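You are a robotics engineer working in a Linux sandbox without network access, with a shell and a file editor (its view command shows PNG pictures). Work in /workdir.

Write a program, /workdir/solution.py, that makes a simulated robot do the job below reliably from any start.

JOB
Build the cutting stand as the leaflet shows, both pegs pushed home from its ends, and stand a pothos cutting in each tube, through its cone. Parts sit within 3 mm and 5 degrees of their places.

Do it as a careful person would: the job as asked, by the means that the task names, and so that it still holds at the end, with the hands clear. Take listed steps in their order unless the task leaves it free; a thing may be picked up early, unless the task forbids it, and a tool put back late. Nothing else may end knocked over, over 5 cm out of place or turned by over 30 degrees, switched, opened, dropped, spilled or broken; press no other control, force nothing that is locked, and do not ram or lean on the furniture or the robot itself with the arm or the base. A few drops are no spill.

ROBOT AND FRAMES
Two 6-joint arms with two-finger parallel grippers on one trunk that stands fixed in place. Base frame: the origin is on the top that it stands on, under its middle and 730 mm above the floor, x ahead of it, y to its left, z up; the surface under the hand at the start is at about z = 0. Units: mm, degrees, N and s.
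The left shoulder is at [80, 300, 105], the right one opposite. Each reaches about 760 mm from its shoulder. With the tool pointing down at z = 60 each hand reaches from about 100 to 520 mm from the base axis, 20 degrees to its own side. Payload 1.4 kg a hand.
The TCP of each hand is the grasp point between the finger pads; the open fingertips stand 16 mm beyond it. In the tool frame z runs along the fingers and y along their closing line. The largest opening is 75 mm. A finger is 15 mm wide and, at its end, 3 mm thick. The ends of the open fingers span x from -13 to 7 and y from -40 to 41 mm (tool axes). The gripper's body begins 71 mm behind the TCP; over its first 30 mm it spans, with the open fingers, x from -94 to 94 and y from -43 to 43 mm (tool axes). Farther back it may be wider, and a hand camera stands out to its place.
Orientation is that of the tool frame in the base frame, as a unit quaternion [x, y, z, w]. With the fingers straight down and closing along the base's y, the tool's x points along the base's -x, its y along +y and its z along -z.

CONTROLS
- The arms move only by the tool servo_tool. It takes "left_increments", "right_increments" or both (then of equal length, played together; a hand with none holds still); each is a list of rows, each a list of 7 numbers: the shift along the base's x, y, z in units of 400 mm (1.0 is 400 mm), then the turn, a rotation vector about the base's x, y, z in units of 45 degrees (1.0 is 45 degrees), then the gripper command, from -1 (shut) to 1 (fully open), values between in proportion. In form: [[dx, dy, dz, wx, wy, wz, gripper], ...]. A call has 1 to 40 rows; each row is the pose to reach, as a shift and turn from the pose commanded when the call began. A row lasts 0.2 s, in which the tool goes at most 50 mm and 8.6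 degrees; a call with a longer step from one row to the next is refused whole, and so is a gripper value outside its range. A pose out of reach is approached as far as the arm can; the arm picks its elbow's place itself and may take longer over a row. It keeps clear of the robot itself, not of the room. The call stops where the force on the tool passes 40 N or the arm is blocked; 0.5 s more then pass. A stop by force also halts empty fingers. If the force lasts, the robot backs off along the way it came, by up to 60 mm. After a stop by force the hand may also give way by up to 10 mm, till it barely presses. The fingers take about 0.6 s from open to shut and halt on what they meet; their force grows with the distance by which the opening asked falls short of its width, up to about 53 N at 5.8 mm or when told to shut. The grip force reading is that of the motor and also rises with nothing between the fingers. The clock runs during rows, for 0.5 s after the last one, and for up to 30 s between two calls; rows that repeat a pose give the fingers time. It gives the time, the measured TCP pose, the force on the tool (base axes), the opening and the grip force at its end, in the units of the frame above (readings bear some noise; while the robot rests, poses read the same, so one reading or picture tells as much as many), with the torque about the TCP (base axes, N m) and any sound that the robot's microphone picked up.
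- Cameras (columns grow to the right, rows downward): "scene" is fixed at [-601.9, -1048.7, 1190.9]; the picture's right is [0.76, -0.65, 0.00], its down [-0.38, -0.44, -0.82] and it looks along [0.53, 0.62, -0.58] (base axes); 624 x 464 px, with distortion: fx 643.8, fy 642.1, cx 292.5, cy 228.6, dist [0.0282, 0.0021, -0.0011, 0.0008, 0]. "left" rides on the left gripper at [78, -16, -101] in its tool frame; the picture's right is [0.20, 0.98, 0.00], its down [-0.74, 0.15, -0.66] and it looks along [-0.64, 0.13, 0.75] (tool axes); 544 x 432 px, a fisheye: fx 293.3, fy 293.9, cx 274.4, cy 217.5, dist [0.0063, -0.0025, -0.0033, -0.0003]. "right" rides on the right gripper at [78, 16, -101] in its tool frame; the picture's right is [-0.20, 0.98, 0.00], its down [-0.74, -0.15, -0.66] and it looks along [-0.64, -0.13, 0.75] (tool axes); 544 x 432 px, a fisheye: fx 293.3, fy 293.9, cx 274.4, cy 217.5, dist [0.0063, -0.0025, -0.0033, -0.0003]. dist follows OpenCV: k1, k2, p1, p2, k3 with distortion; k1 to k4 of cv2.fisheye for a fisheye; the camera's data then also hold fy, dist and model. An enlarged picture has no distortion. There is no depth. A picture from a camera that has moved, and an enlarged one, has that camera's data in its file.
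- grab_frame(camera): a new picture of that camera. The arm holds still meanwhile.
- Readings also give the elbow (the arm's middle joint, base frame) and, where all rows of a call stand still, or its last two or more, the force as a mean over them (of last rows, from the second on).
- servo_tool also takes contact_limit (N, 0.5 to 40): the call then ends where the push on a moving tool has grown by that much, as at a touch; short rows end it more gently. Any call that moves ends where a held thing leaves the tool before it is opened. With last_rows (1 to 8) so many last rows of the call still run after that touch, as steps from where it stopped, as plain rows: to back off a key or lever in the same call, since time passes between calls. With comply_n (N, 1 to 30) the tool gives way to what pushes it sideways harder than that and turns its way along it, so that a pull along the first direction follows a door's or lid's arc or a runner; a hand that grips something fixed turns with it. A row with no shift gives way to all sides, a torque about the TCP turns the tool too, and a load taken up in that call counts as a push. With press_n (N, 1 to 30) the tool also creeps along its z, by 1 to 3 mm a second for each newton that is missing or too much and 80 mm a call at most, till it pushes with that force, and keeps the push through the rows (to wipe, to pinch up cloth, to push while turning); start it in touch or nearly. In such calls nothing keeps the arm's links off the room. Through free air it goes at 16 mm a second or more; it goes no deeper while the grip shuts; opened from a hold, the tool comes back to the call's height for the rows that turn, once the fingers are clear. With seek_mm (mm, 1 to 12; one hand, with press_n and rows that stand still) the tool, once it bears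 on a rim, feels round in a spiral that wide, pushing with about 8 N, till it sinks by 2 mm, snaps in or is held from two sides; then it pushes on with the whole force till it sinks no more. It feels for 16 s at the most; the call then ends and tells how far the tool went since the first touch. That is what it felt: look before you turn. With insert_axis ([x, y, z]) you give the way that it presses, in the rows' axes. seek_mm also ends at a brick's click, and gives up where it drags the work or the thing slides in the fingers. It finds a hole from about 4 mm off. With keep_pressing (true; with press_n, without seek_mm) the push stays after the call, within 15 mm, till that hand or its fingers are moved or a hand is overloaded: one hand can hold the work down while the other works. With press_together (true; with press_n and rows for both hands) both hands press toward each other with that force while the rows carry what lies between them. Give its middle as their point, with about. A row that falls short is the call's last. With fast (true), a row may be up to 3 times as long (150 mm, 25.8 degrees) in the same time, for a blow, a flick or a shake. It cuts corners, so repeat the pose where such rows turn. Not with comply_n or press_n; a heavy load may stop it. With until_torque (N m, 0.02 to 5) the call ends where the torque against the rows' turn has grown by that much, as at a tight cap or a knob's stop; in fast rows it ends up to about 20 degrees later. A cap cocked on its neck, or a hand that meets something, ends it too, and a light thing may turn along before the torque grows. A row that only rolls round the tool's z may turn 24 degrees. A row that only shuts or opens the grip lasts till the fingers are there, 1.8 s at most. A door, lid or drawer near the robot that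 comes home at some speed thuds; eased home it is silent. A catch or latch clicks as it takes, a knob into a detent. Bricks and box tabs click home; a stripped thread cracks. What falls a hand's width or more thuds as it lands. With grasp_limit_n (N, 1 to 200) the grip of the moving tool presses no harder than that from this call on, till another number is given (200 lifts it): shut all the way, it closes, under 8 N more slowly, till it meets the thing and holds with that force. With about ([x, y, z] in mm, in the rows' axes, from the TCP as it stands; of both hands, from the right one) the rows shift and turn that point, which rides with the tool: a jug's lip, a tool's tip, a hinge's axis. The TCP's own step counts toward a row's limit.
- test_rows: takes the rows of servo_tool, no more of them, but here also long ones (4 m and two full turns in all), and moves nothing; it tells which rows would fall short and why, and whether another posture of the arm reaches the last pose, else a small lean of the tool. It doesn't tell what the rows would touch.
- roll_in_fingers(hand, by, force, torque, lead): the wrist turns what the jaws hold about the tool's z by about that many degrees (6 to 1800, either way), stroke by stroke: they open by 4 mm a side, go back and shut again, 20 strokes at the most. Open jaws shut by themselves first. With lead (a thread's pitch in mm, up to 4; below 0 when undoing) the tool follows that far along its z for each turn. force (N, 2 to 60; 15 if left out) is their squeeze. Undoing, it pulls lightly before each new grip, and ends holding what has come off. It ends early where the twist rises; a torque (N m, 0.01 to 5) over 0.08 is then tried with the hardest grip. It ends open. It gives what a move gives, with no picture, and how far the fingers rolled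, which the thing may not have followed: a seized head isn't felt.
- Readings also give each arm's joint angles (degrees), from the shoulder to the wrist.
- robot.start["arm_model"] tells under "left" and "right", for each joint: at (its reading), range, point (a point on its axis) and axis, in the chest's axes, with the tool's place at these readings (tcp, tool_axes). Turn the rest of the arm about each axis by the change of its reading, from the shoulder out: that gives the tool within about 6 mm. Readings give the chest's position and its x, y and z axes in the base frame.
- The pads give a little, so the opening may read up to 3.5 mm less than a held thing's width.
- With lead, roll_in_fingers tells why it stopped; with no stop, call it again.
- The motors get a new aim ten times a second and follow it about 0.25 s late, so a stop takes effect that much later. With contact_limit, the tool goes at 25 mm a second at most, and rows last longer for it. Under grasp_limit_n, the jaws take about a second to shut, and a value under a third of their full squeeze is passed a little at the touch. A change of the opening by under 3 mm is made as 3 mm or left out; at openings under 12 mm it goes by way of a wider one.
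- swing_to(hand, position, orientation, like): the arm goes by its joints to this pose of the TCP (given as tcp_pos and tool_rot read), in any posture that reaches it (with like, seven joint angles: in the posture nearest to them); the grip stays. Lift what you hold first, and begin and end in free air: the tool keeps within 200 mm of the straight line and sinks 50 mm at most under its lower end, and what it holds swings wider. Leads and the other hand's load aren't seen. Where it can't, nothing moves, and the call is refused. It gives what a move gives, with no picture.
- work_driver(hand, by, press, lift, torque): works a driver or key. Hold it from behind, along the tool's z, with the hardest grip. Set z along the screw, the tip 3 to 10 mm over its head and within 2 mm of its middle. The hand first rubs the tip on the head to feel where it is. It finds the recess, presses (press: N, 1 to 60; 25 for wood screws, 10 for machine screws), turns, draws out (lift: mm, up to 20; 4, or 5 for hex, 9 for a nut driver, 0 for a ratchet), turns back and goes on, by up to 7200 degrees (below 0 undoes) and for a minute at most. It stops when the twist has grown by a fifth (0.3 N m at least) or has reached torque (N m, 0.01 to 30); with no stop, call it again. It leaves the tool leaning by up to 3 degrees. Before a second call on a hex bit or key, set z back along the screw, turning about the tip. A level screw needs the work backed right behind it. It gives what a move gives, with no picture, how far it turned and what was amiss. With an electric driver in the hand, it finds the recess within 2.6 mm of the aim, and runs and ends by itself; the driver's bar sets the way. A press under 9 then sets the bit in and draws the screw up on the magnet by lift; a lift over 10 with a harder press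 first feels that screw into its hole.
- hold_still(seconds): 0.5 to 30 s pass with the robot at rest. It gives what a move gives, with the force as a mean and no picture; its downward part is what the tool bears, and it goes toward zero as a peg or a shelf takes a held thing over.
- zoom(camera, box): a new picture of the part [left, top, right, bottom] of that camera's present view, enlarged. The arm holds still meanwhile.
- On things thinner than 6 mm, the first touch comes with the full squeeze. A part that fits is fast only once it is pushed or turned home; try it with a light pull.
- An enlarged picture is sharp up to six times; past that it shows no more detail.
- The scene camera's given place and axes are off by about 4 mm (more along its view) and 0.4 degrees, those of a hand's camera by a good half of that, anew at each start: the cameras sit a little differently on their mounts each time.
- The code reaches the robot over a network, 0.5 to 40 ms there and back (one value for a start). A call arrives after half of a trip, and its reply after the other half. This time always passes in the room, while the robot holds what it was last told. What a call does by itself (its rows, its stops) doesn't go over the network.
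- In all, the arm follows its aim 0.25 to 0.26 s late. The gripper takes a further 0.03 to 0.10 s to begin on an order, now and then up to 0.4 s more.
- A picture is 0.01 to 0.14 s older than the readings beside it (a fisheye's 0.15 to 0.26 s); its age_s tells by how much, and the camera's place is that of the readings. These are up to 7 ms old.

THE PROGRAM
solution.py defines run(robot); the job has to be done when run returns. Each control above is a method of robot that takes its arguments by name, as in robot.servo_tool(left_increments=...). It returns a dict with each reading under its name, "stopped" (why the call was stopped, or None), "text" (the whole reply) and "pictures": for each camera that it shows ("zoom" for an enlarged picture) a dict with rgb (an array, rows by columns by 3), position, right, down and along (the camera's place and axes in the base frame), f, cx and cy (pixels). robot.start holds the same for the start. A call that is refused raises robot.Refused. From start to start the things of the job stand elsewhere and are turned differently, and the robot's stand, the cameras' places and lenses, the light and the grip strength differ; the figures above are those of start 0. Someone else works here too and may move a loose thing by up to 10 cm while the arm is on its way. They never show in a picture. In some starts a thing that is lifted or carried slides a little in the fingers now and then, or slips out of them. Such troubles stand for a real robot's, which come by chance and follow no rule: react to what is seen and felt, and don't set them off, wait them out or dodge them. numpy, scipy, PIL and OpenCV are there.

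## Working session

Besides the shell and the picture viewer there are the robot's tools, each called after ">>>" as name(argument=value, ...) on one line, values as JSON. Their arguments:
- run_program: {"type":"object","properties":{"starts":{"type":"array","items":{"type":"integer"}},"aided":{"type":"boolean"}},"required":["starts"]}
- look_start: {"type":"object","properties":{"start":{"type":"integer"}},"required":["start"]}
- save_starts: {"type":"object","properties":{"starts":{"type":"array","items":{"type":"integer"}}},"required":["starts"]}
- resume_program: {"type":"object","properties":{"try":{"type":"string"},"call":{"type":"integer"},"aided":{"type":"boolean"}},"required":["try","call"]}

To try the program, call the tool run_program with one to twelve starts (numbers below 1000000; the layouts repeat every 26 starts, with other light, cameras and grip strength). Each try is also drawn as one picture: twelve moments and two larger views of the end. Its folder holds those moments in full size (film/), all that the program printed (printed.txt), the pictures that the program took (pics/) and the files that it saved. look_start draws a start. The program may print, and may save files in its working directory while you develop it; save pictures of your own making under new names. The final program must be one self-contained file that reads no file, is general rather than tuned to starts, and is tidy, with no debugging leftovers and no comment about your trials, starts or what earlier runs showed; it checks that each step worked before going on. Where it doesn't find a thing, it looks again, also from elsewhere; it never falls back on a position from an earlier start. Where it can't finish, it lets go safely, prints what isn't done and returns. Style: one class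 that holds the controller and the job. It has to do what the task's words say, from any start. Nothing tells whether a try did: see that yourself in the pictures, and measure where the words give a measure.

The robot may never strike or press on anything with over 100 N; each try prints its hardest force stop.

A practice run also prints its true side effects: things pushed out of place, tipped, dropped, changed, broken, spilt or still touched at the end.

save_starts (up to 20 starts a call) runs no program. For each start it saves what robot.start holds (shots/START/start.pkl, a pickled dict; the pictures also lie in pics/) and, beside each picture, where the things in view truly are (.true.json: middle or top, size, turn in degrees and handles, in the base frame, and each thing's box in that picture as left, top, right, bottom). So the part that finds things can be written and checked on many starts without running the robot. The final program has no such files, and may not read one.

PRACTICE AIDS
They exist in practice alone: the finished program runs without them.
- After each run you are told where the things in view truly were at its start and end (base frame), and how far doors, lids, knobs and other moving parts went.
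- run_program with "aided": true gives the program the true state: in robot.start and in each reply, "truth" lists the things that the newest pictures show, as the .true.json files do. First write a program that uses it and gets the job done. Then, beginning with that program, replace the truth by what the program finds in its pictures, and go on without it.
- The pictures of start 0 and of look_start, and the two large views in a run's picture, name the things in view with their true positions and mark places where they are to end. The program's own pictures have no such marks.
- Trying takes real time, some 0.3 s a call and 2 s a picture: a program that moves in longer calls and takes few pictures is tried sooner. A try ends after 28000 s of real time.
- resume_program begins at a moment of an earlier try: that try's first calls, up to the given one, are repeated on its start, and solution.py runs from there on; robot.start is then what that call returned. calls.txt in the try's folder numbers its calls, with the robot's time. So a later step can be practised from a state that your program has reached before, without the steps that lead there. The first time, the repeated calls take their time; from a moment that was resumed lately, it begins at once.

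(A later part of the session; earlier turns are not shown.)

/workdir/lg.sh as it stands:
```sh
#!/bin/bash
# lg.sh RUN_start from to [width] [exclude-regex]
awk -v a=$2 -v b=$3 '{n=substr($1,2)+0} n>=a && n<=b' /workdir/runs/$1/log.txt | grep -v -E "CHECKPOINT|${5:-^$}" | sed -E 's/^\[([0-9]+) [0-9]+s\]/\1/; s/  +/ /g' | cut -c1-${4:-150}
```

```bash
cd /workdir && ./lg.sh 038_start244 1224 1320 200 | head -120; ls runs/038_start244; cat sheet.py | head -40
```

```text
1224 === take cutting22 (570.9,174.1,2.7 yaw 177.4 tilt 89.3) left[1] cost 10.4 seat -108 tcp [ -9. 11. 141.] lean 105 a [ 2. 54. 52. 67. -15. -86.]
1225 set_fingers left 15 -> 15.1 force 0.1
1227 settle False [ 1. -0.6 1.9] rot [ 0. -0.4 -0.2]
1228 fit_cutting 6 pic 342 score 0.94 [ 2.1 -1.3 0.1 -0.3 0.1 1.4] (570.8,174.2,0.0 yaw 177.5 tilt 89.1)
1231 settle True [-1. -0.5 -0.2] rot [0.1 0.1 0.1]
1235 settle False [0. 0.2 1.7] rot [0. 0.1 0. ]
1237 set_fingers left 4.7 -> 4.8 force 2.6
1239 fit_cutting 1 pic 343 score 0.48 [ 0.1 0. -2.5 0. 0.9 0.9] (567.6,171.3,32.9 yaw 178.5 tilt 90.2)
1239 green_share 1.00 marks 8
1241 settle False [-0.7 -1. -3.4] rot [ 0.2 0.3 -0.2]
1250 fit_cutting 3 pic 346 score 0.79 [ 1.5 -0.6 2.7 0.9 1.7 1.3] (458.4,-46.5,153.4 yaw 2.1 tilt 2.1)
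1250 green_share 0.98 marks 52
1250 locate stand 3 pic 349 share 0.77 n 1038 moved [-1.7 -0.1 0.3 0.3 0.1 -0.1] (452.5,-155.0,0.3 yaw -94.1 tilt 0.3)
1251 turn_anew seat -108.0 cost 10.4 turn 95
1255 settle False [-0.5 -0.8 -0.8 -0.3 -0.8 -0.8] rot [0. 0.1 0. ]
1256 left_to_go 101.3 [ 0.1 -0.4 101.3 0.1 0.1 0.9] F [0.8, -0.3, 1.3] w 4.8
1257 left_to_go 97.2 [-0.8 -0.5 97.2 -0.4 0.4 1.2] F [1.3, -0.7, -0.2] w 4.8
1258 left_to_go 81.3 [-0.2 -0.8 81.3 -0. 0. 1.2] F [0.3, 0.2, 0.6] w 4.8
1259 left_to_go 79.5 [-0.6 -2.4 79.5 -0.1 0.3 0.9] F [0.3, -0.2, -0.5] w 4.8
1260 left_to_go 61.0 [-0.7 -0.2 61. 0.1 -0.1 1.4] F [0.0, -0.1, 1.5] w 4.8
1261 left_to_go 58.2 [-0.7 -1.5 58.2 -0.5 0.3 1.2] F [0.5, 0.4, -0.1] w 4.8
1262 left_to_go 39.9 [-1.2 -0.9 39.9 -0.1 -0. 1.5] F [0.2, 1.5, 2.0] w 4.8
1263 left_to_go 37.6 [-0.7 -2.4 37.6 -0.6 0.3 1.1] F [-1.4, 0.6, -1.0] w 4.8
1264 left_to_go 22.4 [-0.2 0.3 22.4 0.2 -0.1 1.5] F [-0.3, 0.2, 1.0] w 4.8
1265 left_to_go 20.8 [-0.3 -0.5 20.8 0.1 0.2 1.2] F [-0.1, 0.0, 0.5] w 4.5
1266 left_to_go 1.6 [-0.8 -1.7 1.6 -0.4 -0.1 1.5] F [0.6, 0.2, 0.9] w 4.5
1267 left_to_go -0.5 [-2. -4.7 -0.5 -0.4 0.3 1.3] F [-1.4, 0.1, -1.3] w 4.5
1270 set_fingers left 15 -> 14.6 force 0.1
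1272 settle False [-1.1 1.4 0.9] rot [-0. -0. -0.1]
1272 mount === cutting22 LOST host board (460.1,-47.3,23.4 yaw 0.9 tilt 0.3)
1287 locate stand 4 pic 353 share 0.56 n 2336 moved [ 1.1 1. -0.1 0.1 -0.1 0.1] (453.4,-156.2,-0.1 yaw -94.0 tilt 0.1)
1287 fit_cutting 4 pic 357 score 0.61 [-0.3 0.2 -3.9 0.5 1.4 6.1] (442.7,-49.8,20.0 yaw 36.3 tilt 8.7)
1287 fit_cutting 4 pic 361 score 0.61 [ 0. 5.4 -3. 4. 0.8 -1. ] (442.7,-51.8,20.9 yaw 37.4 tilt 9.1)
1287 fit_cutting 4 pic 365 score 0.61 [-2.2 3.3 -3.3 2.6 1.5 11.2] (442.9,-51.1,20.8 yaw 36.7 tilt 8.9)
1287 green_share 0.99 marks 48
1287 offset cutting22 gap -1.9 aside 18.4
1287 find_lost === cutting22 loose host None (442.7,-51.8,20.9 yaw 37.4 tilt 9.1)
1288 === take cutting22 (442.7,-51.8,20.9 yaw 37.4 tilt 9.1) right[0] cost 5.9 RELAY (259.1,-128.0,5.7 yaw 150.7 tilt 86.0) tcp [ -8. 2. 140.] lean 105 a [ 39. 10. 142. -67. 17. -2.]
1289 set_fingers right 22 -> 21.6 force 0.2
1293 settle False [-0.8 -0.2 -1.3] rot [-0.4 0.1 0. ]
1294 fit_cutting 6 pic 366 score 0.61 [ 0.7 0.9 -1.2 0.8 -0.4 1.7] (442.3,-49.5,19.6 yaw 39.1 tilt 9.0)
1294 === TROUBLE the cutting is not where it was ['take', 'take']
1309 fit_cutting 4 pic 370 score 0.61 [-2.3 1.1 -0.4 0.8 -0.6 -1.9] (439.7,-48.6,19.5 yaw 35.5 tilt 8.7)
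1309 offset cutting22 gap -3.2 aside 21.1
1309 find_lost === cutting22 loose host None (439.7,-48.6,19.5 yaw 35.5 tilt 8.7)
1310 === take cutting22 (439.7,-48.6,19.5 yaw 35.5 tilt 8.7) right[0] cost 5.9 RELAY (109.6,-95.5,5.0 yaw 105.6 tilt 87.0) tcp [ -7. 4. 140.] lean 105 a [ 45. 13. 139. -69. 35. -4.]
1311 set_fingers right 22 -> 21.6 force 0.0
1313 settle False [-1.8 0.4 -2. ] rot [-0.5 0.2 -0. ]
1314 fit_cutting 6 pic 371 score 0.61 [ 2.2 0.1 -0.7 0.1 -1. 1.4] (442.4,-46.2,18.4 yaw 36.8 tilt 7.9)
1314 === TROUBLE the cutting is not where it was ['take', 'take']
calls.txt
film
film.png
k003.pkl
k006.pkl
k009.pkl
k012.pkl
k015.pkl
k018.pkl
k022.pkl
k023.pkl
k024.pkl
k025.pkl
k026.pkl
k027.pkl
k028.pkl
k029.pkl
k030.pkl
k031.pkl
k032.pkl
k033.pkl
k034.pkl
k035.pkl
k036.pkl
k039.pkl
k042.pkl
k043.pkl
k044.pkl
k045.pkl
k046.pkl
k047.pkl
k048.pkl
k049.pkl
k050.pkl
k051.pkl
k052.pkl
k055.pkl
k058.pkl
k061.pkl
k064.pkl
k065.pkl
k068.pkl
k071.pkl
k074.pkl
k077.pkl
k080.pkl
k083.pkl
k086.pkl
k089.pkl
k092.pkl
k095.pkl
k096.pkl
k097.pkl
k098.pkl
k099.pkl
k100.pkl
k101.pkl
k102.pkl
k103.pkl
k104.pkl
k105.pkl
k106.pkl
k107.pkl
k108.pkl
k109.pkl
k110.pkl
k111.pkl
k112.pkl
k113.pkl
k114.pkl
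k115.pkl
k116.pkl
k117.pkl
k118.pkl
k119.pkl
k120.pkl
k121.pkl
k122.pkl
k123.pkl
k124.pkl
k127.pkl
k128.pkl
k129.pkl
k130.pkl
k131.pkl
k132.pkl
k133.pkl
k134.pkl
k135.pkl
k136.pkl
k137.pkl
k138.pkl
k139.pkl
k140.pkl
k141.pkl
k142.pkl
k143.pkl
k144.pkl
k145.pkl
k146.pkl
k147.pkl
k148.pkl
k149.pkl
k150.pkl
k151.pkl
k152.pkl
k153.pkl
k154.pkl
k155.pkl
k156.pkl
k157.pkl
k158.pkl
k159.pkl
k160.pkl
k161.pkl
k162.pkl
k163.pkl
k164.pkl
k165.pkl
k166.pkl
k167.pkl
k168.pkl
k169.pkl
k170.pkl
k171.pkl
k172.pkl
k173.pkl
k174.pkl
k175.pkl
k176.pkl
k177.pkl
k178.pkl
k179.pkl
k180.pkl
k181.pkl
k182.pkl
k183.pkl
k184.pkl
k185.pkl
k186.pkl
k187.pkl
k188.pkl
k189.pkl
k190.pkl
k191.pkl
k192.pkl
k193.pkl
k194.pkl
k195.pkl
k196.pkl
k197.pkl
k198.pkl
k199.pkl
k200.pkl
k201.pkl
k202.pkl
k203.pkl
k204.pkl
k205.pkl
k206.pkl
k207.pkl
k208.pkl
k209.pkl
k210.pkl
k211.pkl
k212.pkl
k213.pkl
k214.pkl
k215.pkl
k216.pkl
k217.pkl
k218.pkl
k219.pkl
k220.pkl
k221.pkl
k222.pkl
k223.pkl
k224.pkl
k225.pkl
k226.pkl
k227.pkl
k228.pkl
k229.pkl
k230.pkl
k233.pkl
k236.pkl
k239.pkl
k243.pkl
k244.pkl
k245.pkl
k248.pkl
k251.pkl
k255.pkl
k259.pkl
k263.pkl
k267.pkl
k271.pkl
k272.pkl
k276.pkl
k280.pkl
k281.pkl
k282.pkl
k285.pkl
k288.pkl
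k292.pkl
k296.pkl
k300.pkl
k304.pkl
k308.pkl
k309.pkl
k310.pkl
k313.pkl
k316.pkl
k320.pkl
k324.pkl
k328.pkl
k332.pkl
k336.pkl
k337.pkl
k341.pkl
k342.pkl
k343.pkl
k346.pkl
k349.pkl
k353.pkl
k357.pkl
k361.pkl
k365.pkl
k366.pkl
k370.pkl
k371.pkl
k375.pkl
k376.pkl
k380.pkl
k381.pkl
k382.pkl
k383.pkl
k387.pkl
k388.pkl
k389.pkl
k390.pkl
k391.pkl
k395.pkl
k396.pkl
k397.pkl
k401.pkl
k402.pkl
k403.pkl
k404.pkl
k405.pkl
k409.pkl
k410.pkl
k411.pkl
k412.pkl
k413.pkl
log.txt
map.png
pics
printed.txt
solution.py
survey.pkl
v001_board.jpg
v002_board.jpg
v003_board.jpg
v004_board.jpg
v005_board.jpg
v006_board.jpg
v007_board.jpg
v008_board.jpg
v009_board.jpg
v010_board.jpg
v011_board.jpg
v012_board.jpg
v013_tube.jpg
v014_tube.jpg
v015_tube.jpg
v016_tube.jpg
v017_tube.jpg
v018_tube.jpg
v019_tube.jpg
v020_tube.jpg
v021_tube.jpg
v022_upright.jpg
v023_held.jpg
v024_held.jpg
v025_board.jpg
v026_board.jpg
v027_upright.jpg
v028_upright.jpg
v029_held.jpg
v030_held.jpg
v031_stand.jpg
v032_stand.jpg
v033_upright.jpg
v034_rail.jpg
v035_held.jpg
v036_held.jpg
v037_rail.jpg
v038_rail.jpg
v039_rail.jpg
v040_stand.jpg
v041_stand.jpg
v042_stand.jpg
v043_held.jpg
v044_held.jpg
v045_stand.jpg
v046_rail.jpg
v047_peg.jpg
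v048_held.jpg
v049_held.jpg
v050_stand.jpg
v051_stand.jpg
v052_peg.jpg
v053_stand.jpg
v054_stand.jpg
v055_stand.jpg
v056_peg.jpg
v057_peg.jpg
v058_peg.jpg
v059_peg.jpg
v060_peg.jpg
v061_peg.jpg
v062_stand.jpg
v063_stand.jpg
v064_stand.jpg
v066_peg.jpg
v067_peg.jpg
v068_peg.jpg
v069_peg.jpg
v070_peg.jpg
v071_peg.jpg
v072_peg.jpg
v073_peg.jpg
v074_peg.jpg
v075_peg.jpg
v076_peg.jpg
v077_peg.jpg
v078_peg.jpg
v079_peg.jpg
v080_peg.jpg
v081_peg.jpg
v082_peg.jpg
v083_peg.jpg
v084_peg.jpg
v085_peg.jpg
v086_peg.jpg
v087_peg.jpg
v088_peg.jpg
v089_peg.jpg
v090_peg.jpg
v091_peg.jpg
v092_peg.jpg
v093_peg.jpg
v094_peg.jpg
v095_peg.jpg
v096_peg.jpg
v097_held.jpg
v098_held.jpg
v099_stand.jpg
v100_stand.jpg
v101_peg.jpg
v102_stand.jpg
v103_stand.jpg
v104_peg.jpg
v105_cone.jpg
v106_held.jpg
v107_held.jpg
v108_held.jpg
v109_held.jpg
v110_held.jpg
v111_held.jpg
v112_cone.jpg
v113_peg.jpg
v114_held.jpg
v115_held.jpg
v116_held.jpg
v117_held.jpg
v118_held.jpg
v119_held.jpg
v120_held.jpg
v121_held.jpg
v122_held.jpg
v123_held.jpg
v124_peg.jpg
v125_peg.jpg
v126_peg.jpg
v127_peg.jpg
v128_peg.jpg
v129_held.jpg
v130_held.jpg
v131_stand.jpg
v132_stand.jpg
v133_peg.jpg
v134_stand.jpg
v135_stand.jpg
v136_peg.jpg
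v137_plate.jpg
v138_held.jpg
v139_held.jpg
v140_stand.jpg
v141_stand.jpg
v142_plate.jpg
v143_tube.jpg
v144_held.jpg
v145_held.jpg
v146_held.jpg
v147_held.jpg
v148_held.jpg
v149_held.jpg
v150_held.jpg
v151_held.jpg
v152_held.jpg
v153_held.jpg
v154_stand.jpg
v155_stand.jpg
v156_tube.jpg
v157_tube.jpg
v158_held.jpg
v159_held.jpg
v160_held.jpg
v161_held.jpg
v162_held.jpg
v163_held.jpg
v164_stand.jpg
v165_stand.jpg
v166_tube.jpg
v167_tube.jpg
v168_held.jpg
v169_held.jpg
v170_held.jpg
v171_held.jpg
v172_held.jpg
v173_held.jpg
v174_held.jpg
v175_held.jpg
v176_held.jpg
v177_held.jpg
v178_stand.jpg
v179_stand.jpg
v180_tube.jpg
v181_tube.jpg
v182_held.jpg
v183_held.jpg
v184_stand.jpg
v185_stand.jpg
v186_tube.jpg
v187_cone.jpg
v188_held.jpg
v189_held.jpg
v190_held.jpg
v191_held.jpg
v192_held.jpg
v193_held.jpg
v194_stand.jpg
v195_stand.jpg
v196_cone.jpg
v197_cone.jpg
v198_held.jpg
v199_held.jpg
v200_held.jpg
v201_held.jpg
v202_held.jpg
v203_held.jpg
v204_held.jpg
v205_held.jpg
v206_held.jpg
v207_held.jpg
v208_stand.jpg
v209_stand.jpg
v210_cone.jpg
v211_cone.jpg
v212_held.jpg
v213_held.jpg
v214_held.jpg
v215_held.jpg
v216_held.jpg
v217_held.jpg
v218_held.jpg
v219_held.jpg
v220_held.jpg
v221_held.jpg
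v222_stand.jpg
v223_stand.jpg
v224_cone.jpg
v225_cone.jpg
v226_held.jpg
v227_held.jpg
v228_stand.jpg
v229_stand.jpg
v230_cone.jpg
v231_stand.jpg
v232_stand.jpg
v233_stand.jpg
v234_cone.jpg
v235_cone.jpg
v236_cone.jpg
v237_cone.jpg
v238_cone.jpg
v239_cone.jpg
v240_cutting.jpg
v241_cutting.jpg
v242_cutting.jpg
v243_cutting.jpg
v244_cutting.jpg
v245_cutting.jpg
v246_cutting.jpg
v247_cutting.jpg
v248_cutting.jpg
v249_stand.jpg
v250_stand.jpg
v251_stand.jpg
v252_stand.jpg
v253_stand.jpg
v254_stand.jpg
v255_stand.jpg
v256_cutting.jpg
v257_cutting.jpg
v258_cutting.jpg
v259_cutting.jpg
v260_cutting.jpg
v261_cutting.jpg
v262_cutting.jpg
v263_cutting.jpg
v264_cutting.jpg
v265_cutting.jpg
v266_cutting.jpg
v267_cutting.jpg
v268_cutting.jpg
v269_cutting.jpg
v270_cutting.jpg
v271_cutting.jpg
v272_cutting.jpg
v273_cutting.jpg
v274_cutting.jpg
v275_cutting.jpg
v276_cutting.jpg
v277_cutting.jpg
v278_cutting.jpg
v279_cutting.jpg
v280_cutting.jpg
v281_cutting.jpg
v282_cutting.jpg
v283_cutting.jpg
v284_cutting.jpg
v285_cutting.jpg
v286_stand.jpg
v287_stand.jpg
v288_stand.jpg
v289_stand.jpg
v290_stand.jpg
v291_stand.jpg
v292_stand.jpg
v293_cutting.jpg
v294_cutting.jpg
v295_cutting.jpg
v296_cutting.jpg
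v297_cutting.jpg
v298_cutting.jpg
v299_cutting.jpg
v300_cutting.jpg
v301_cutting.jpg
v302_cutting.jpg
v303_cutting.jpg
v304_cutting.jpg
v305_cutting.jpg
v306_cutting.jpg
v307_cutting.jpg
v308_cutting.jpg
v309_cutting.jpg
v310_cutting.jpg
v311_cutting.jpg
v312_cutting.jpg
v313_cutting.jpg
v314_stand.jpg
v315_stand.jpg
v316_stand.jpg
v317_stand.jpg
v318_stand.jpg
v319_stand.jpg
v320_stand.jpg
v321_cutting.jpg
v322_cutting.jpg
v323_cutting.jpg
v324_cutting.jpg
v325_cutting.jpg
v326_cutting.jpg
v327_cutting.jpg
v328_cutting.jpg
v329_cutting.jpg
v330_cutting.jpg
v331_cutting.jpg
v332_cutting.jpg
v333_cutting.jpg
v334_cutting.jpg
v335_cutting.jpg
v336_cutting.jpg
v338_cutting.jpg
v339_cutting.jpg
v340_cutting.jpg
v341_cutting.jpg
v342_cutting.jpg
v343_cutting.jpg
v344_cutting.jpg
v345_cutting.jpg
v346_cutting.jpg
v347_stand.jpg
v348_stand.jpg
v349_stand.jpg
v350_stand.jpg
v351_stand.jpg
v352_stand.jpg
v353_stand.jpg
v354_cutting.jpg
v355_cutting.jpg
v356_cutting.jpg
v357_cutting.jpg
v358_cutting.jpg
v359_cutting.jpg
v360_cutting.jpg
v361_cutting.jpg
v362_cutting.jpg
v363_cutting.jpg
v364_cutting.jpg
v365_cutting.jpg
v366_cutting.jpg
v367_cutting.jpg
v368_cutting.jpg
v369_cutting.jpg
v370_cutting.jpg
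v371_cutting.jpg
v372_cutting.jpg
v373_cutting.jpg
v374_cutting.jpg
v375_cutting.jpg
v377_cutting.jpg
v378_cutting.jpg
v379_cutting.jpg
v380_cutting.jpg
v384_cutting.jpg
v385_cutting.jpg
v386_cutting.jpg
v387_cutting.jpg
v392_cutting.jpg
v393_cutting.jpg
v394_cutting.jpg
v395_cutting.jpg
v396_cutting.jpg
v397_cutting.jpg
v398_cutting.jpg
v399_cutting.jpg
v400_cutting.jpg
v401_cutting.jpg
v406_cutting.jpg
v407_cutting.jpg
v408_cutting.jpg
v409_cutting.jpg
import sys,glob,cv2,numpy as np
d=sorted(glob.glob(f'/workdir/runs/*{sys.argv[1]}'))[-1];size=int(sys.argv[2]);F=[]
for a in sys.argv[3:]:
    r=[int(x) for x in a.split('-')]
    for n in range(r[0],r[-1]+1): F+=glob.glob(f'{d}/v{n:03d}_*.jpg')
I=[cv2.resize(cv2.imread(f),(size,size),interpolation=cv2.INTER_AREA) for f in F];c=min(len(I),1650//size)
while len(I)%c: I.append(I[0]*0)
cv2.imwrite('/workdir/tmp/o.png',np.vstack([np.hstack(I[i:i+c]) for i in range(0,len(I),c)]))
```

```bash
cd /workdir && python3 sheet.py 038_start244 400 344-346 350 354-357
```

```text
(no output)
```

View /workdir/tmp/o.png

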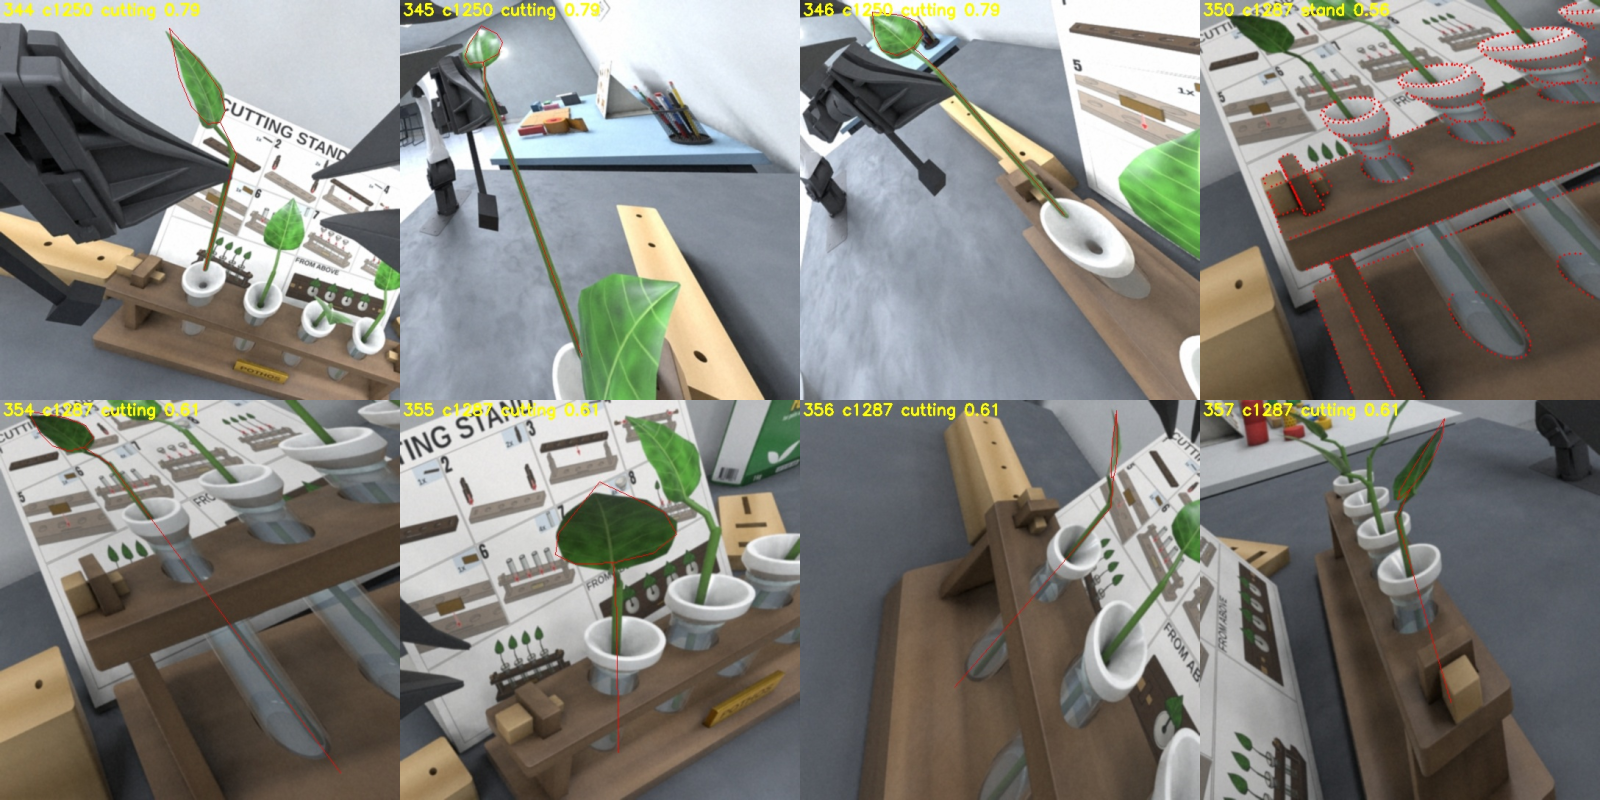

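```bash
cd /workdir && sed -n '333,338p;372,530p;836,954p' core.py
```

```text
def cone_shape():
    edges = [circle(0, 0, z, radius) for z, radius in ((0.2, 9.7), (12, 15.6), (21, 22), (29.5, 22), (30, 19))]
    solids = [drum(21.1, 29.5, 21.7), drum(16.5, 21.1, 18.7), drum(12.1, 16.5, 15.6), drum(4, 12.1, 11), drum(0, 4, 9.6)]
    return shape(edges, solids, [(0, 9.7, 5, 11.4), (5, 11.4, 12, 11.4), (12, 15.6, 21, 22), (21, 22, 28.5, 22)], level=30, tint=WHITE)


    'block': block_shape((232, 52, 46), PINE, CROSSWISE),
    'carton': block_shape((122, 58, 186), GREEN, np.arange(-125, -54, 3)),
    'leaflet': shape([cuboid(LEAFLET[0])], LEAFLET + [box((0, 76, 1), (420, 152, 2)), box((0, 110, 65), (420, 76, 130))],
                     level=5, tint=WHITE, yaws=np.arange(-114, -65, 1.5)),
}

# ---------------------------------------------------------------- the job


def part(anchors, yaws, leans, depths, width, opening, symmetry=1, lift=25, force=200, thin=False, roll=0, upright=90):
    """A family of grips on a part, as tool poses in its frame. An anchor (x, z, cost) is the point between the pads.

    Lift is how far the part is raised when taken. A thin part is taken so that both corners of the pads cover it.
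    A lean of more than upright costs more, as the hand's camera then sees little of the seat.
    """
    anchor, yaw, lean, depth = grid(np.arange(len(anchors)), yaws, leans, depths).T
    x, z, cost = np.array(anchors, float)[anchor.astype(int)].T
    cost = cost + depth / 8 + np.maximum(abs(lean) - upright, 0) / 15
    if thin:
        slant = np.radians(90 - abs(lean))
        depth = 16 + 7 * abs(np.tan(slant)) - (16 - depth) / np.cos(slant)
    grips = shift(x, 0, z) @ turn('y', roll) @ turn('z', yaw) @ turn('y', 180 - lean) @ shift(z=-depth)
    return Record(grips=grips, cost=cost, width=width, opening=opening, force=force, margin=1,
                  symmetry=turn('z', np.arange(0, 360, 360 / symmetry)), lift=lift)


def on_stem(anchors, depths, opening):
    """A family of grips on a cutting's stem; those cost more whose fingers come near the leaf, as a touch topples it."""
    family = part(anchors, np.arange(0, 360, 15), np.r_[-135:-59:15, 45:136:15], depths, 6, opening, lift=30, thin=True)
    fingers = hand_balls('left', opening)
    points = apply(family.grips, fingers[fingers[:, 3] == 0, :3])
    gaps = np.min([distance(s, points.reshape(-1, 3)) for s in SHAPES['cutting'].solids[1:]], 0).reshape(len(points), -1).min(1)
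    family.cost += np.interp(gaps, (0, 4, 9), (5, 1.5, 0)) + np.resize(np.maximum(np.array(depths) - 13.5, 0) * 2, len(gaps))
    return family


# The first family of each kind is the usual one; the others serve in tight spots and for parts that have fallen over.
GRIPS = {
    'upright': [part([(0, 66, 0), (0, 84, 0.4), (0, 100, 1)], (90,), np.arange(-80, 81, 10), (0,), 14, 36, 2, lift=35),
                part([(0, 62, 0)], (0,), np.arange(-130, 131, 5), (10.5, 12.5, 15), 54, 75, 2)],
    'rail': [part([(0, 8, 0), (-35, 8, 1), (35, 8, 1), (-70, 8, 3), (70, 8, 3)], (0,), np.arange(-60, 61, 6), (6, 9, 12), 54, 75, 2)],
    'peg': [part([(-14, 9, 0), (-14, 12, 1)], (0, 180), np.arange(-70, 71, 7), (7, 9.5, 12), 16, 32),
            part([(-14, 9, 0.5)], (0, 180), np.arange(-180, 180, 9), (9.5, 12, 15), 16, 25),
            part([(0, 5, 1)], (90, 270), np.arange(-180, 180, 9), (9, 12, 15, 18), 46, 58),
            part([(6, 5, 1), (14, 5, 1.5)], (0, 180), np.arange(-70, 71, 7), (12, 14, 17), 10, 20)],
    'plate': [part([(0, 25, 0), (0, 28, 0.8)], (90,), np.arange(20, 65, 2), (4, 7, 10), 70, 75, lift=28),
              part([(0, 22, 1)], (90, 270), np.arange(-135, 136, 5), (8, 14, 16, 18), 70, 75, lift=28)],
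    'tube': [part([(0, 98, 0)], (0,), np.arange(-70, 81, 10), (1, 5), 30, 52, 24, force=25, upright=35),
             part([(0, 96, 0.5), (0, 70, 1)], (0,), np.arange(-130, 131, 10), (2, 7), 30, 42, 24, force=25)],
    'cone': [part([(0, 26, 0)], (0,), np.arange(-70, 81, 10), (0, 6), 44, 64, 24, force=25, upright=35),
             part([(0, 25, 1)], (0,), np.r_[-180:180:10, 46, 53, 56], (3, 10, 14), 44, 54, 24, force=25)],
    'cutting': [on_stem([(0, 142, 0), (0, 130, 0.3)], (3, 7, 10.5, 13.5), 22),
                on_stem([(0, z, 1 + abs(z - 130) / 50) for z in range(15, 160, 26)], (9, 13.5, 15), 15)],
}
# One finger behind a peg's head and the other behind its tenon squeeze the peg home.
SQUEEZE = part([(-14, 9.5, 0), (-14, 11, 0.5), (-14, 12.5, 1)], (90, 270), np.arange(-42, 43, 6), (16,), 32, 70, roll=-6)


def entry(depth, push, slides=(), tilt=(0, 0), last=0, lookout=(0, 0, 0), foot=((0, 0, 0),), frame=np.eye(4), leeway=(2.5, 5), speed=20,
          stops=(), stirs=13):
    """How a part goes into its seat: how deep, with what push, and how far short of it the hand lets go.

    A tight fit is begun tilted, so that one corner dips in, and slides over the rim through points (x, y, push along x, push along y).
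    A round part is lowered from stop to stop, and stirred so many times at most where it lags.
    The z of the frame is the way out. From the lookout, beside the way in, the hand measures both; the foot goes in first.
    It counts as seated where the pictures show its foot within the leeway, along the way and across it.
    """
    return Record(depth=depth, push=push, slides=np.array(slides, float), tilt=np.array(tilt, float), last=last,
                  lookout=shift(*lookout), foot=np.array(foot, float), frame=frame, leeway=leeway, speed=speed, stops=stops, stirs=stirs)


ENTRIES = {
    'upright': entry(15, 2.5, [(-2.5, -3.5, 0, 0), (2, -3.5, 2, 0), (0, -3.5, -0.8, 0), (0, -3.5, 0, 0), (0, 2, 0, 1.5)], (3, 3.5)),
    'rail': entry(36, 4.5, [(-2.5, -3.5, 0, 0), (6, -3.5, 2, 0), (-6, -3.5, -2, 0), (0, -3.5, 0, 0), (0, 5, 0, 2)], (0, -3.5),
                  foot=[(x, 0, 0) for x in MORTISES], leeway=(2.5, 6)),
    'peg': entry(27, 1.2, [(-2, 0, 0, 0), (2, 0, 2, 0), (0, 0, -0.8, 0)], (5, 0), 16, (0, 0, 10), [(22, 0, 4)],
                 axes((0, 1, 0), (0, 0, -1), (-1, 0, 0), (22, 0, 4)), (6, 5)),
    'plate': entry(10, 2, [(-4, -3.5, 0, 0), (4, -3.5, 1.5, 0), (0.5, -3.5, 0.3, 0), (0.5, 3.5, 0.3, 1)], (5, 2.5),
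                   lookout=(0, -22, 5), frame=turn('z', 90), speed=9),
    'tube': entry(83, 1.2, leeway=(3, 14), stops=(75,)),
    'cone': entry(12, 1, leeway=(3, 5)),
    'cutting': entry(118, 0.2, last=2, foot=[(0, 0, 0), (0, 0, 92)], leeway=(12, 16), stops=(102, 82, 62, 42, 22), stirs=4),
}
HOVER, FAIR_COST, DETOUR, MOST_MOVES = 48, 11, 2, 6
# The opening of the fingers when they rake a thing along the table.
RAKE = 3.0
# Ways of the open hand from a grip: their shares back along the fingers, upward and along the pads, their length and cost.
RETREATS = [(1, 0, 0, HOVER, 0), (1, 1, 0, HOVER, 0.1), (0, 1, 0, HOVER, 0.2), (1, 0, 0, 28, 2), (1, 1, 0, 28, 2), (0, 1, 0, 28, 2),
            (1, 0, -5, 40, 3), (1, 0, 5, 40, 3)]
WEIGHTS = {'rail': 0.18, 'upright': 0.04, 'plate': 0.09, 'tube': 0.05, 'cone': 0.025}
ANY_YAW = turn('z', np.arange(0, 360, 15))
# How parts can lie when they have fallen over, those first that are the soonest put right.
TUMBLES = {
    'upright': [turn('y', 90), turn('x', 90)],
    'peg': [turn('x', 90), turn('x', -90), turn('y', -90), turn('x', 180)],
    'plate': [turn('x', -90)],
    'tube': [turn('y', 90), turn('y', -90)],
    'cone': [turn('y', 60), turn('y', 90), turn('x', 180)],
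}
# The hand cannot always turn a part all the way. Let go of in one of these poses, it topples into the rest of that number.
TOPPLES = {'peg': [(turn('x', 24), 0), (turn('x', -24), 0), (turn('x', 114), 1), (turn('x', -114), 2)], 'cone': [(turn('y', 108), 2)]}


def on_origin(kind, R):
    points = apply(R, SHAPES[kind].edges[:, :3])
    return shift(*-(points.min(0) + points.max(0) * (1, 1, 0)) * (0.5, 0.5, 1)) @ R


def rests(kind):
    """The poses in which a thing can rest on the origin, the proper one first."""
    return [np.eye(4)] + [on_origin(kind, R) for R in TUMBLES.get(kind, ())]


def toppled(kind, T):
    """Where a thing comes to rest that is let go of at T."""
    for R, rank in TOPPLES.get(kind, ()):
        if np.allclose(R[2, :3], T[2, :3]):
            return T @ inverse(on_origin(kind, R)) @ rests(kind)[rank]
    return T


def lying(T):
    """How a cutting is set down: it keeps its roll and lies as low as it can."""
    roll = np.degrees(np.arctan2(T[2, 1], -T[2, 0]))
    poses = turn('y', np.arange(45, 135)) @ turn('z', roll) @ shift(z=-STEM / 2)
    heights = apply(poses, CUTTING_OUTLINE)[..., 2]
    i = (-heights.min(1)).argmin()
    return shift(z=5 - heights[i].min()) @ poses[i]


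# The leaflet's steps, with the seats in the frame of the base board.
STEPS = {
    'upright': [shift(x, 0, 9) for x in MORTISES],
    'rail': [shift(z=86)],
    'peg': [turn('z', yaw) @ shift(-174.5, 0, 101) for yaw in (0, 180)],
    'plate': [shift(0, SLOT_Y, 14)],
    'tube': [shift(x, 0, 18) for x in HOLES],
    'cone': [shift(x, 0, 111) for x in HOLES],
    'cutting': [shift(x, 0, 23) for x in HOLES],
}

# What stands on the table: how many, and the least score and share of edges that tell one.
INVENTORY = {'board': (1, 0.3, 0.55), 'leaflet': (1, 0.25, 0.5), 'block': (1, 0.45, 0.35), 'carton': (1, 0.2, 0.45), 'rail': (1, 0.35, 0.6),
             'rack': (1, 0.28, 0.4), 'cone': (4, 0.55, 0.4), 'peg': (2, 0.45, 0.4), 'tube': (4, 0.25, 0.45), 'cutting': (4, 0, 0.5),
             'upright': (2, 0.25, 0.5), 'plate': (1, 0.25, 0.5)}
SOUGHT = list(INVENTORY)[1:-2]
WARMTHS = {'upright': 0.12, 'rail': 0.12, 'peg': 0.22, 'plate': 0.3}
IN_RACK = [('upright', shift(-75, 0, 7)), ('upright', shift(-15, 0, 7)), ('plate', shift(60, 0, 12))]
IN_BLOCK = [shift(x, 0, 5) for x in (-90, -30, 30, 90)]

# ---------------------------------------------------------------- pictures

WIDE = (110, 10, 440, 290)
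# How far a fit may stray from the expected pose, as a shift and a turn.
STANDING, LOOSE, FALLEN = (5, 5, 1, 0.5, 0.5, 5), (5, 5, 1.2, 2, 2, 1.5), (6, 6, 6, 10, 10, 10)
SLIDING, SEATED = (2, 0.6, 2, 0.7, 2.5, 0.7), (1.5, 1.5, 1.5, 1.5, 1.5, 1.5)
HELD = {'plate': (2, 0.6, 2, 0.7, 2.5, 4), 'tube': (2, 1, 2, 1.5, 2.5, 0.7)}


def green_maps(views, blockers, printed):
    """For each view, how green its pixels are and how far they see. Printed things, and the room beyond the table, have green of their own."""
    out = []
    for view in views:
        eye, (rays, size) = view.C[:3, 3], coarse_rays(view)
        depth = 1000 * free_share(eye, eye + 1000 * rays, view.blockers + blockers)
        if printed is not None:
            depth[hidden(eye, eye + 1000 * rays, printed) | (eye[2] + 1000 * rays[:, 2] > 0)] = 0
        depth = cv2.resize(cv2.erode(depth.reshape(size).astype(np.float32), np.ones((3, 3))), tuple(view.size), interpolation=cv2.INTER_NEAREST)
        out.append(cv2.merge([np.clip(10 * tones(view)[..., 2] - 0.4, 0, 1) * (depth > 0), depth]))
    return out


def softened(chart, blur, grow=3):
    return cv2.merge([cv2.GaussianBlur(cv2.dilate(chart[..., 0], np.ones((grow, grow))), (0, 0), blur), chart[..., 1]])


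def green_marks(views, maps, poses):
    """For each mark of a cutting at each of the poses: how much green the views show there, and how many of them see it."""
    points, green, count = apply(poses, CUTTING_MARKS[:, :3]), 0, 0
    for view, chart in zip(views, maps):
        X = apply(inverse(view.C), points)
        found = cv2.remap(chart, pixels(view, X).astype(np.float32), None, cv2.INTER_LINEAR)
        seen = found[..., 1] > norm(X)
        green, count = green + found[..., 0] * seen, count + seen
    return green, count


def greenness(views, maps, poses):
    """How well a cutting at each of the poses suits the views."""
    green, count = green_marks(views, maps, poses)
    return (green + 0.1) / (count + 0.3) @ CUTTING_MARKS[:, 3] / CUTTING_MARKS[:, 3].clip(0).sum()


def green_share(views, maps, T):
    """The share of a cutting's marks in sight that look green; less if few are in sight."""
    green, count = green_marks(views, [softened(m, 0.3) for m in maps], T[None])
    weight = CUTTING_MARKS[:, 3].clip(0)
    return float(green[0] @ weight / max(count[0] @ weight, 4))


def fit_cutting(views, maps, T, pivot, spread, rng, lying=False):
    """Shifts a cutting and turns it about a pivot, by about the spread, to where it suits the views best."""
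    doubt = max(spread[:3])
    mean, scatter, cutting = np.zeros(6), np.diag(np.array(spread, float)) ** 2, inverse(pivot) @ T
    for blur in (doubt, doubt / 2, 1.0):
        soft = [softened(m, blur * v.f / norm(v.C[:3, 3] - T[:3, 3]), 1) for v, m in zip(views, maps)]
        for _ in range(7):
            steps = rng.multivariate_normal(mean, scatter, 300)
            poses = pivot @ twist(steps) @ cutting
            lowest = apply(poses, CUTTING_OUTLINE)[..., 2].min(1)
            scores = greenness(views, soft, poses) - 0.002 * norm(steps / spread) ** 2 * (not lying)
            best = steps[np.argsort(scores + lying * (0.01 * lowest.clip(max=0) - 0.001 * lowest.clip(0, 25)))[-30:]]
            mean, scatter = best.mean(0), 0.4 * scatter + 0.8 * np.cov(best.T)
    T = pivot @ twist(mean) @ cutting
    return T, greenness(views, [softened(m, 0.3) for m in maps], T[None])[0]


def fit_lying_cutting(views, maps, T, doubt, rng):
    T, score = fit_cutting(views, maps, T, T @ shift(z=STEM / 2), doubt * np.array([1, 1, 1, 0.6, 0.6, 3]), rng, True)
    return shift(z=max(2.7 - apply(T, CUTTING_OUTLINE[:2])[:, 2].min(), 0)) @ T, score


def fit_standing_cutting(views, maps, seat, rng):
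    """Finds a cutting that leans in its cone, or has stopped short on its way in."""
    n, neck = 6000, shift(z=92)
    lean = twist(np.c_[rng.normal(0, 3, (n, 2)), rng.exponential(60, n) * (rng.random(n) < 0.3), rng.normal(0, 5, (n, 2)), np.zeros(n)])
    poses = seat @ neck @ lean @ turn('z', rng.uniform(0, 360, n)) @ inverse(neck)
    order = np.argsort(-greenness(views, [softened(m, 5) for m in maps], poses))[:3]
    return max((fit_cutting(views, maps, T, T @ neck, np.array([3, 3, 6, 3, 3, 15]), rng) for T in poses[order]), key=lambda result: result[1])


def stem_guesses(view, chart):
    """Poses for a cutting along each thin green line of a view."""
    size = int(11 * view.f / (1.3 * view.C[2, 3])) | 1
    mask = (chart[..., 0] > 0.5).astype(np.uint8)
    leaves = cv2.dilate(cv2.morphologyEx(mask, cv2.MORPH_OPEN, np.ones((size, size))), np.ones((size, size)))
    lines = cv2.HoughLinesP(mask & ~leaves, 1, np.pi / 360, 4 * size, minLineLength=5 * size, maxLineGap=2 * size)
    kept, heights = [], grid((3, 12, 25, 45, 60, 80, 100), (3, 12, 24, 40, 55))
    for ends in sorted([] if lines is None else lines.reshape(-1, 2, 2), key=lambda e: -norm(e[1] - e[0])):
        if all(abs(np.linalg.det([unit(k[1] - k[0]), ends.mean(0) - k[0]])) > size for k in kept):
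            kept.append(ends)
    out = []
    for ends in kept + [k[::-1] for k in kept]:
        rays = np.c_[(ends - view.centre) / view.f, (1, 1)] @ view.C[:3, :3].T
        points = view.C[:3, 3] + rays * ((heights - view.C[2, 3]) / rays[:, 2])[..., None]
        way = unit(points[:, 1] - points[:, 0])
        along = turn('z', np.degrees(np.arctan2(way[:, 1], way[:, 0]))) @ turn('y', np.degrees(np.arccos(way[:, 2])))
        poses = np.vstack([shift(*points[:, 0].T) @ along, shift(*points[:, 1].T) @ along @ shift(z=-STEM)])
        poses = (poses[:, None] @ turn('z', np.arange(0, 360, 30))).reshape(-1, 4, 4)
        out.append(poses[apply(poses, CUTTING_OUTLINE)[..., 2].min(1) > -12])
    return out


def spot_cuttings(views, maps, region, count, standing, rng):
    """The likeliest poses of cuttings that lie about or have one of the standing poses, each with its score."""
    soft = [softened(m, 2) for m in maps]
    guesses = standing + [poses for v, m in zip(views, maps) for poses in stem_guesses(v, m)]
    guesses = [poses[greenness(views, soft, poses).argmax()] for poses in guesses]
    guesses = np.array([T for T in guesses if ((T[:2, 3] > region[0] - 80) & (T[:2, 3] < region[1] + 80)).all()])
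    found = []
    for _ in range(count if len(guesses) else 0):
        order = np.argsort(-greenness(views, soft, guesses))[:3]
        found.append(max((fit_lying_cutting(views, maps, guesses[i], 4, rng) for i in order), key=lambda result: result[1]))
        for view, *charts in zip(views, maps, soft):
            erase_cutting(view, charts, found[-1][0])
    return found


def erase_cutting(view, charts, T):
    """Takes the green of a cutting that is accounted for out of a view's maps."""
    X = apply(inverse(view.C) @ T, CUTTING_OUTLINE)
    if (X[:, 2] > 30).all():
        uv, mask = pixels(view, X).astype(np.int32), np.zeros(view.size[::-1], np.uint8)
        cv2.fillPoly(mask, [uv[2:]], 1)
        cv2.polylines(mask, [uv], False, 1, int(11 * view.f / X[:, 2].mean()) + 1)
        for chart in charts:
            chart[..., 0] *= 1 - mask
```

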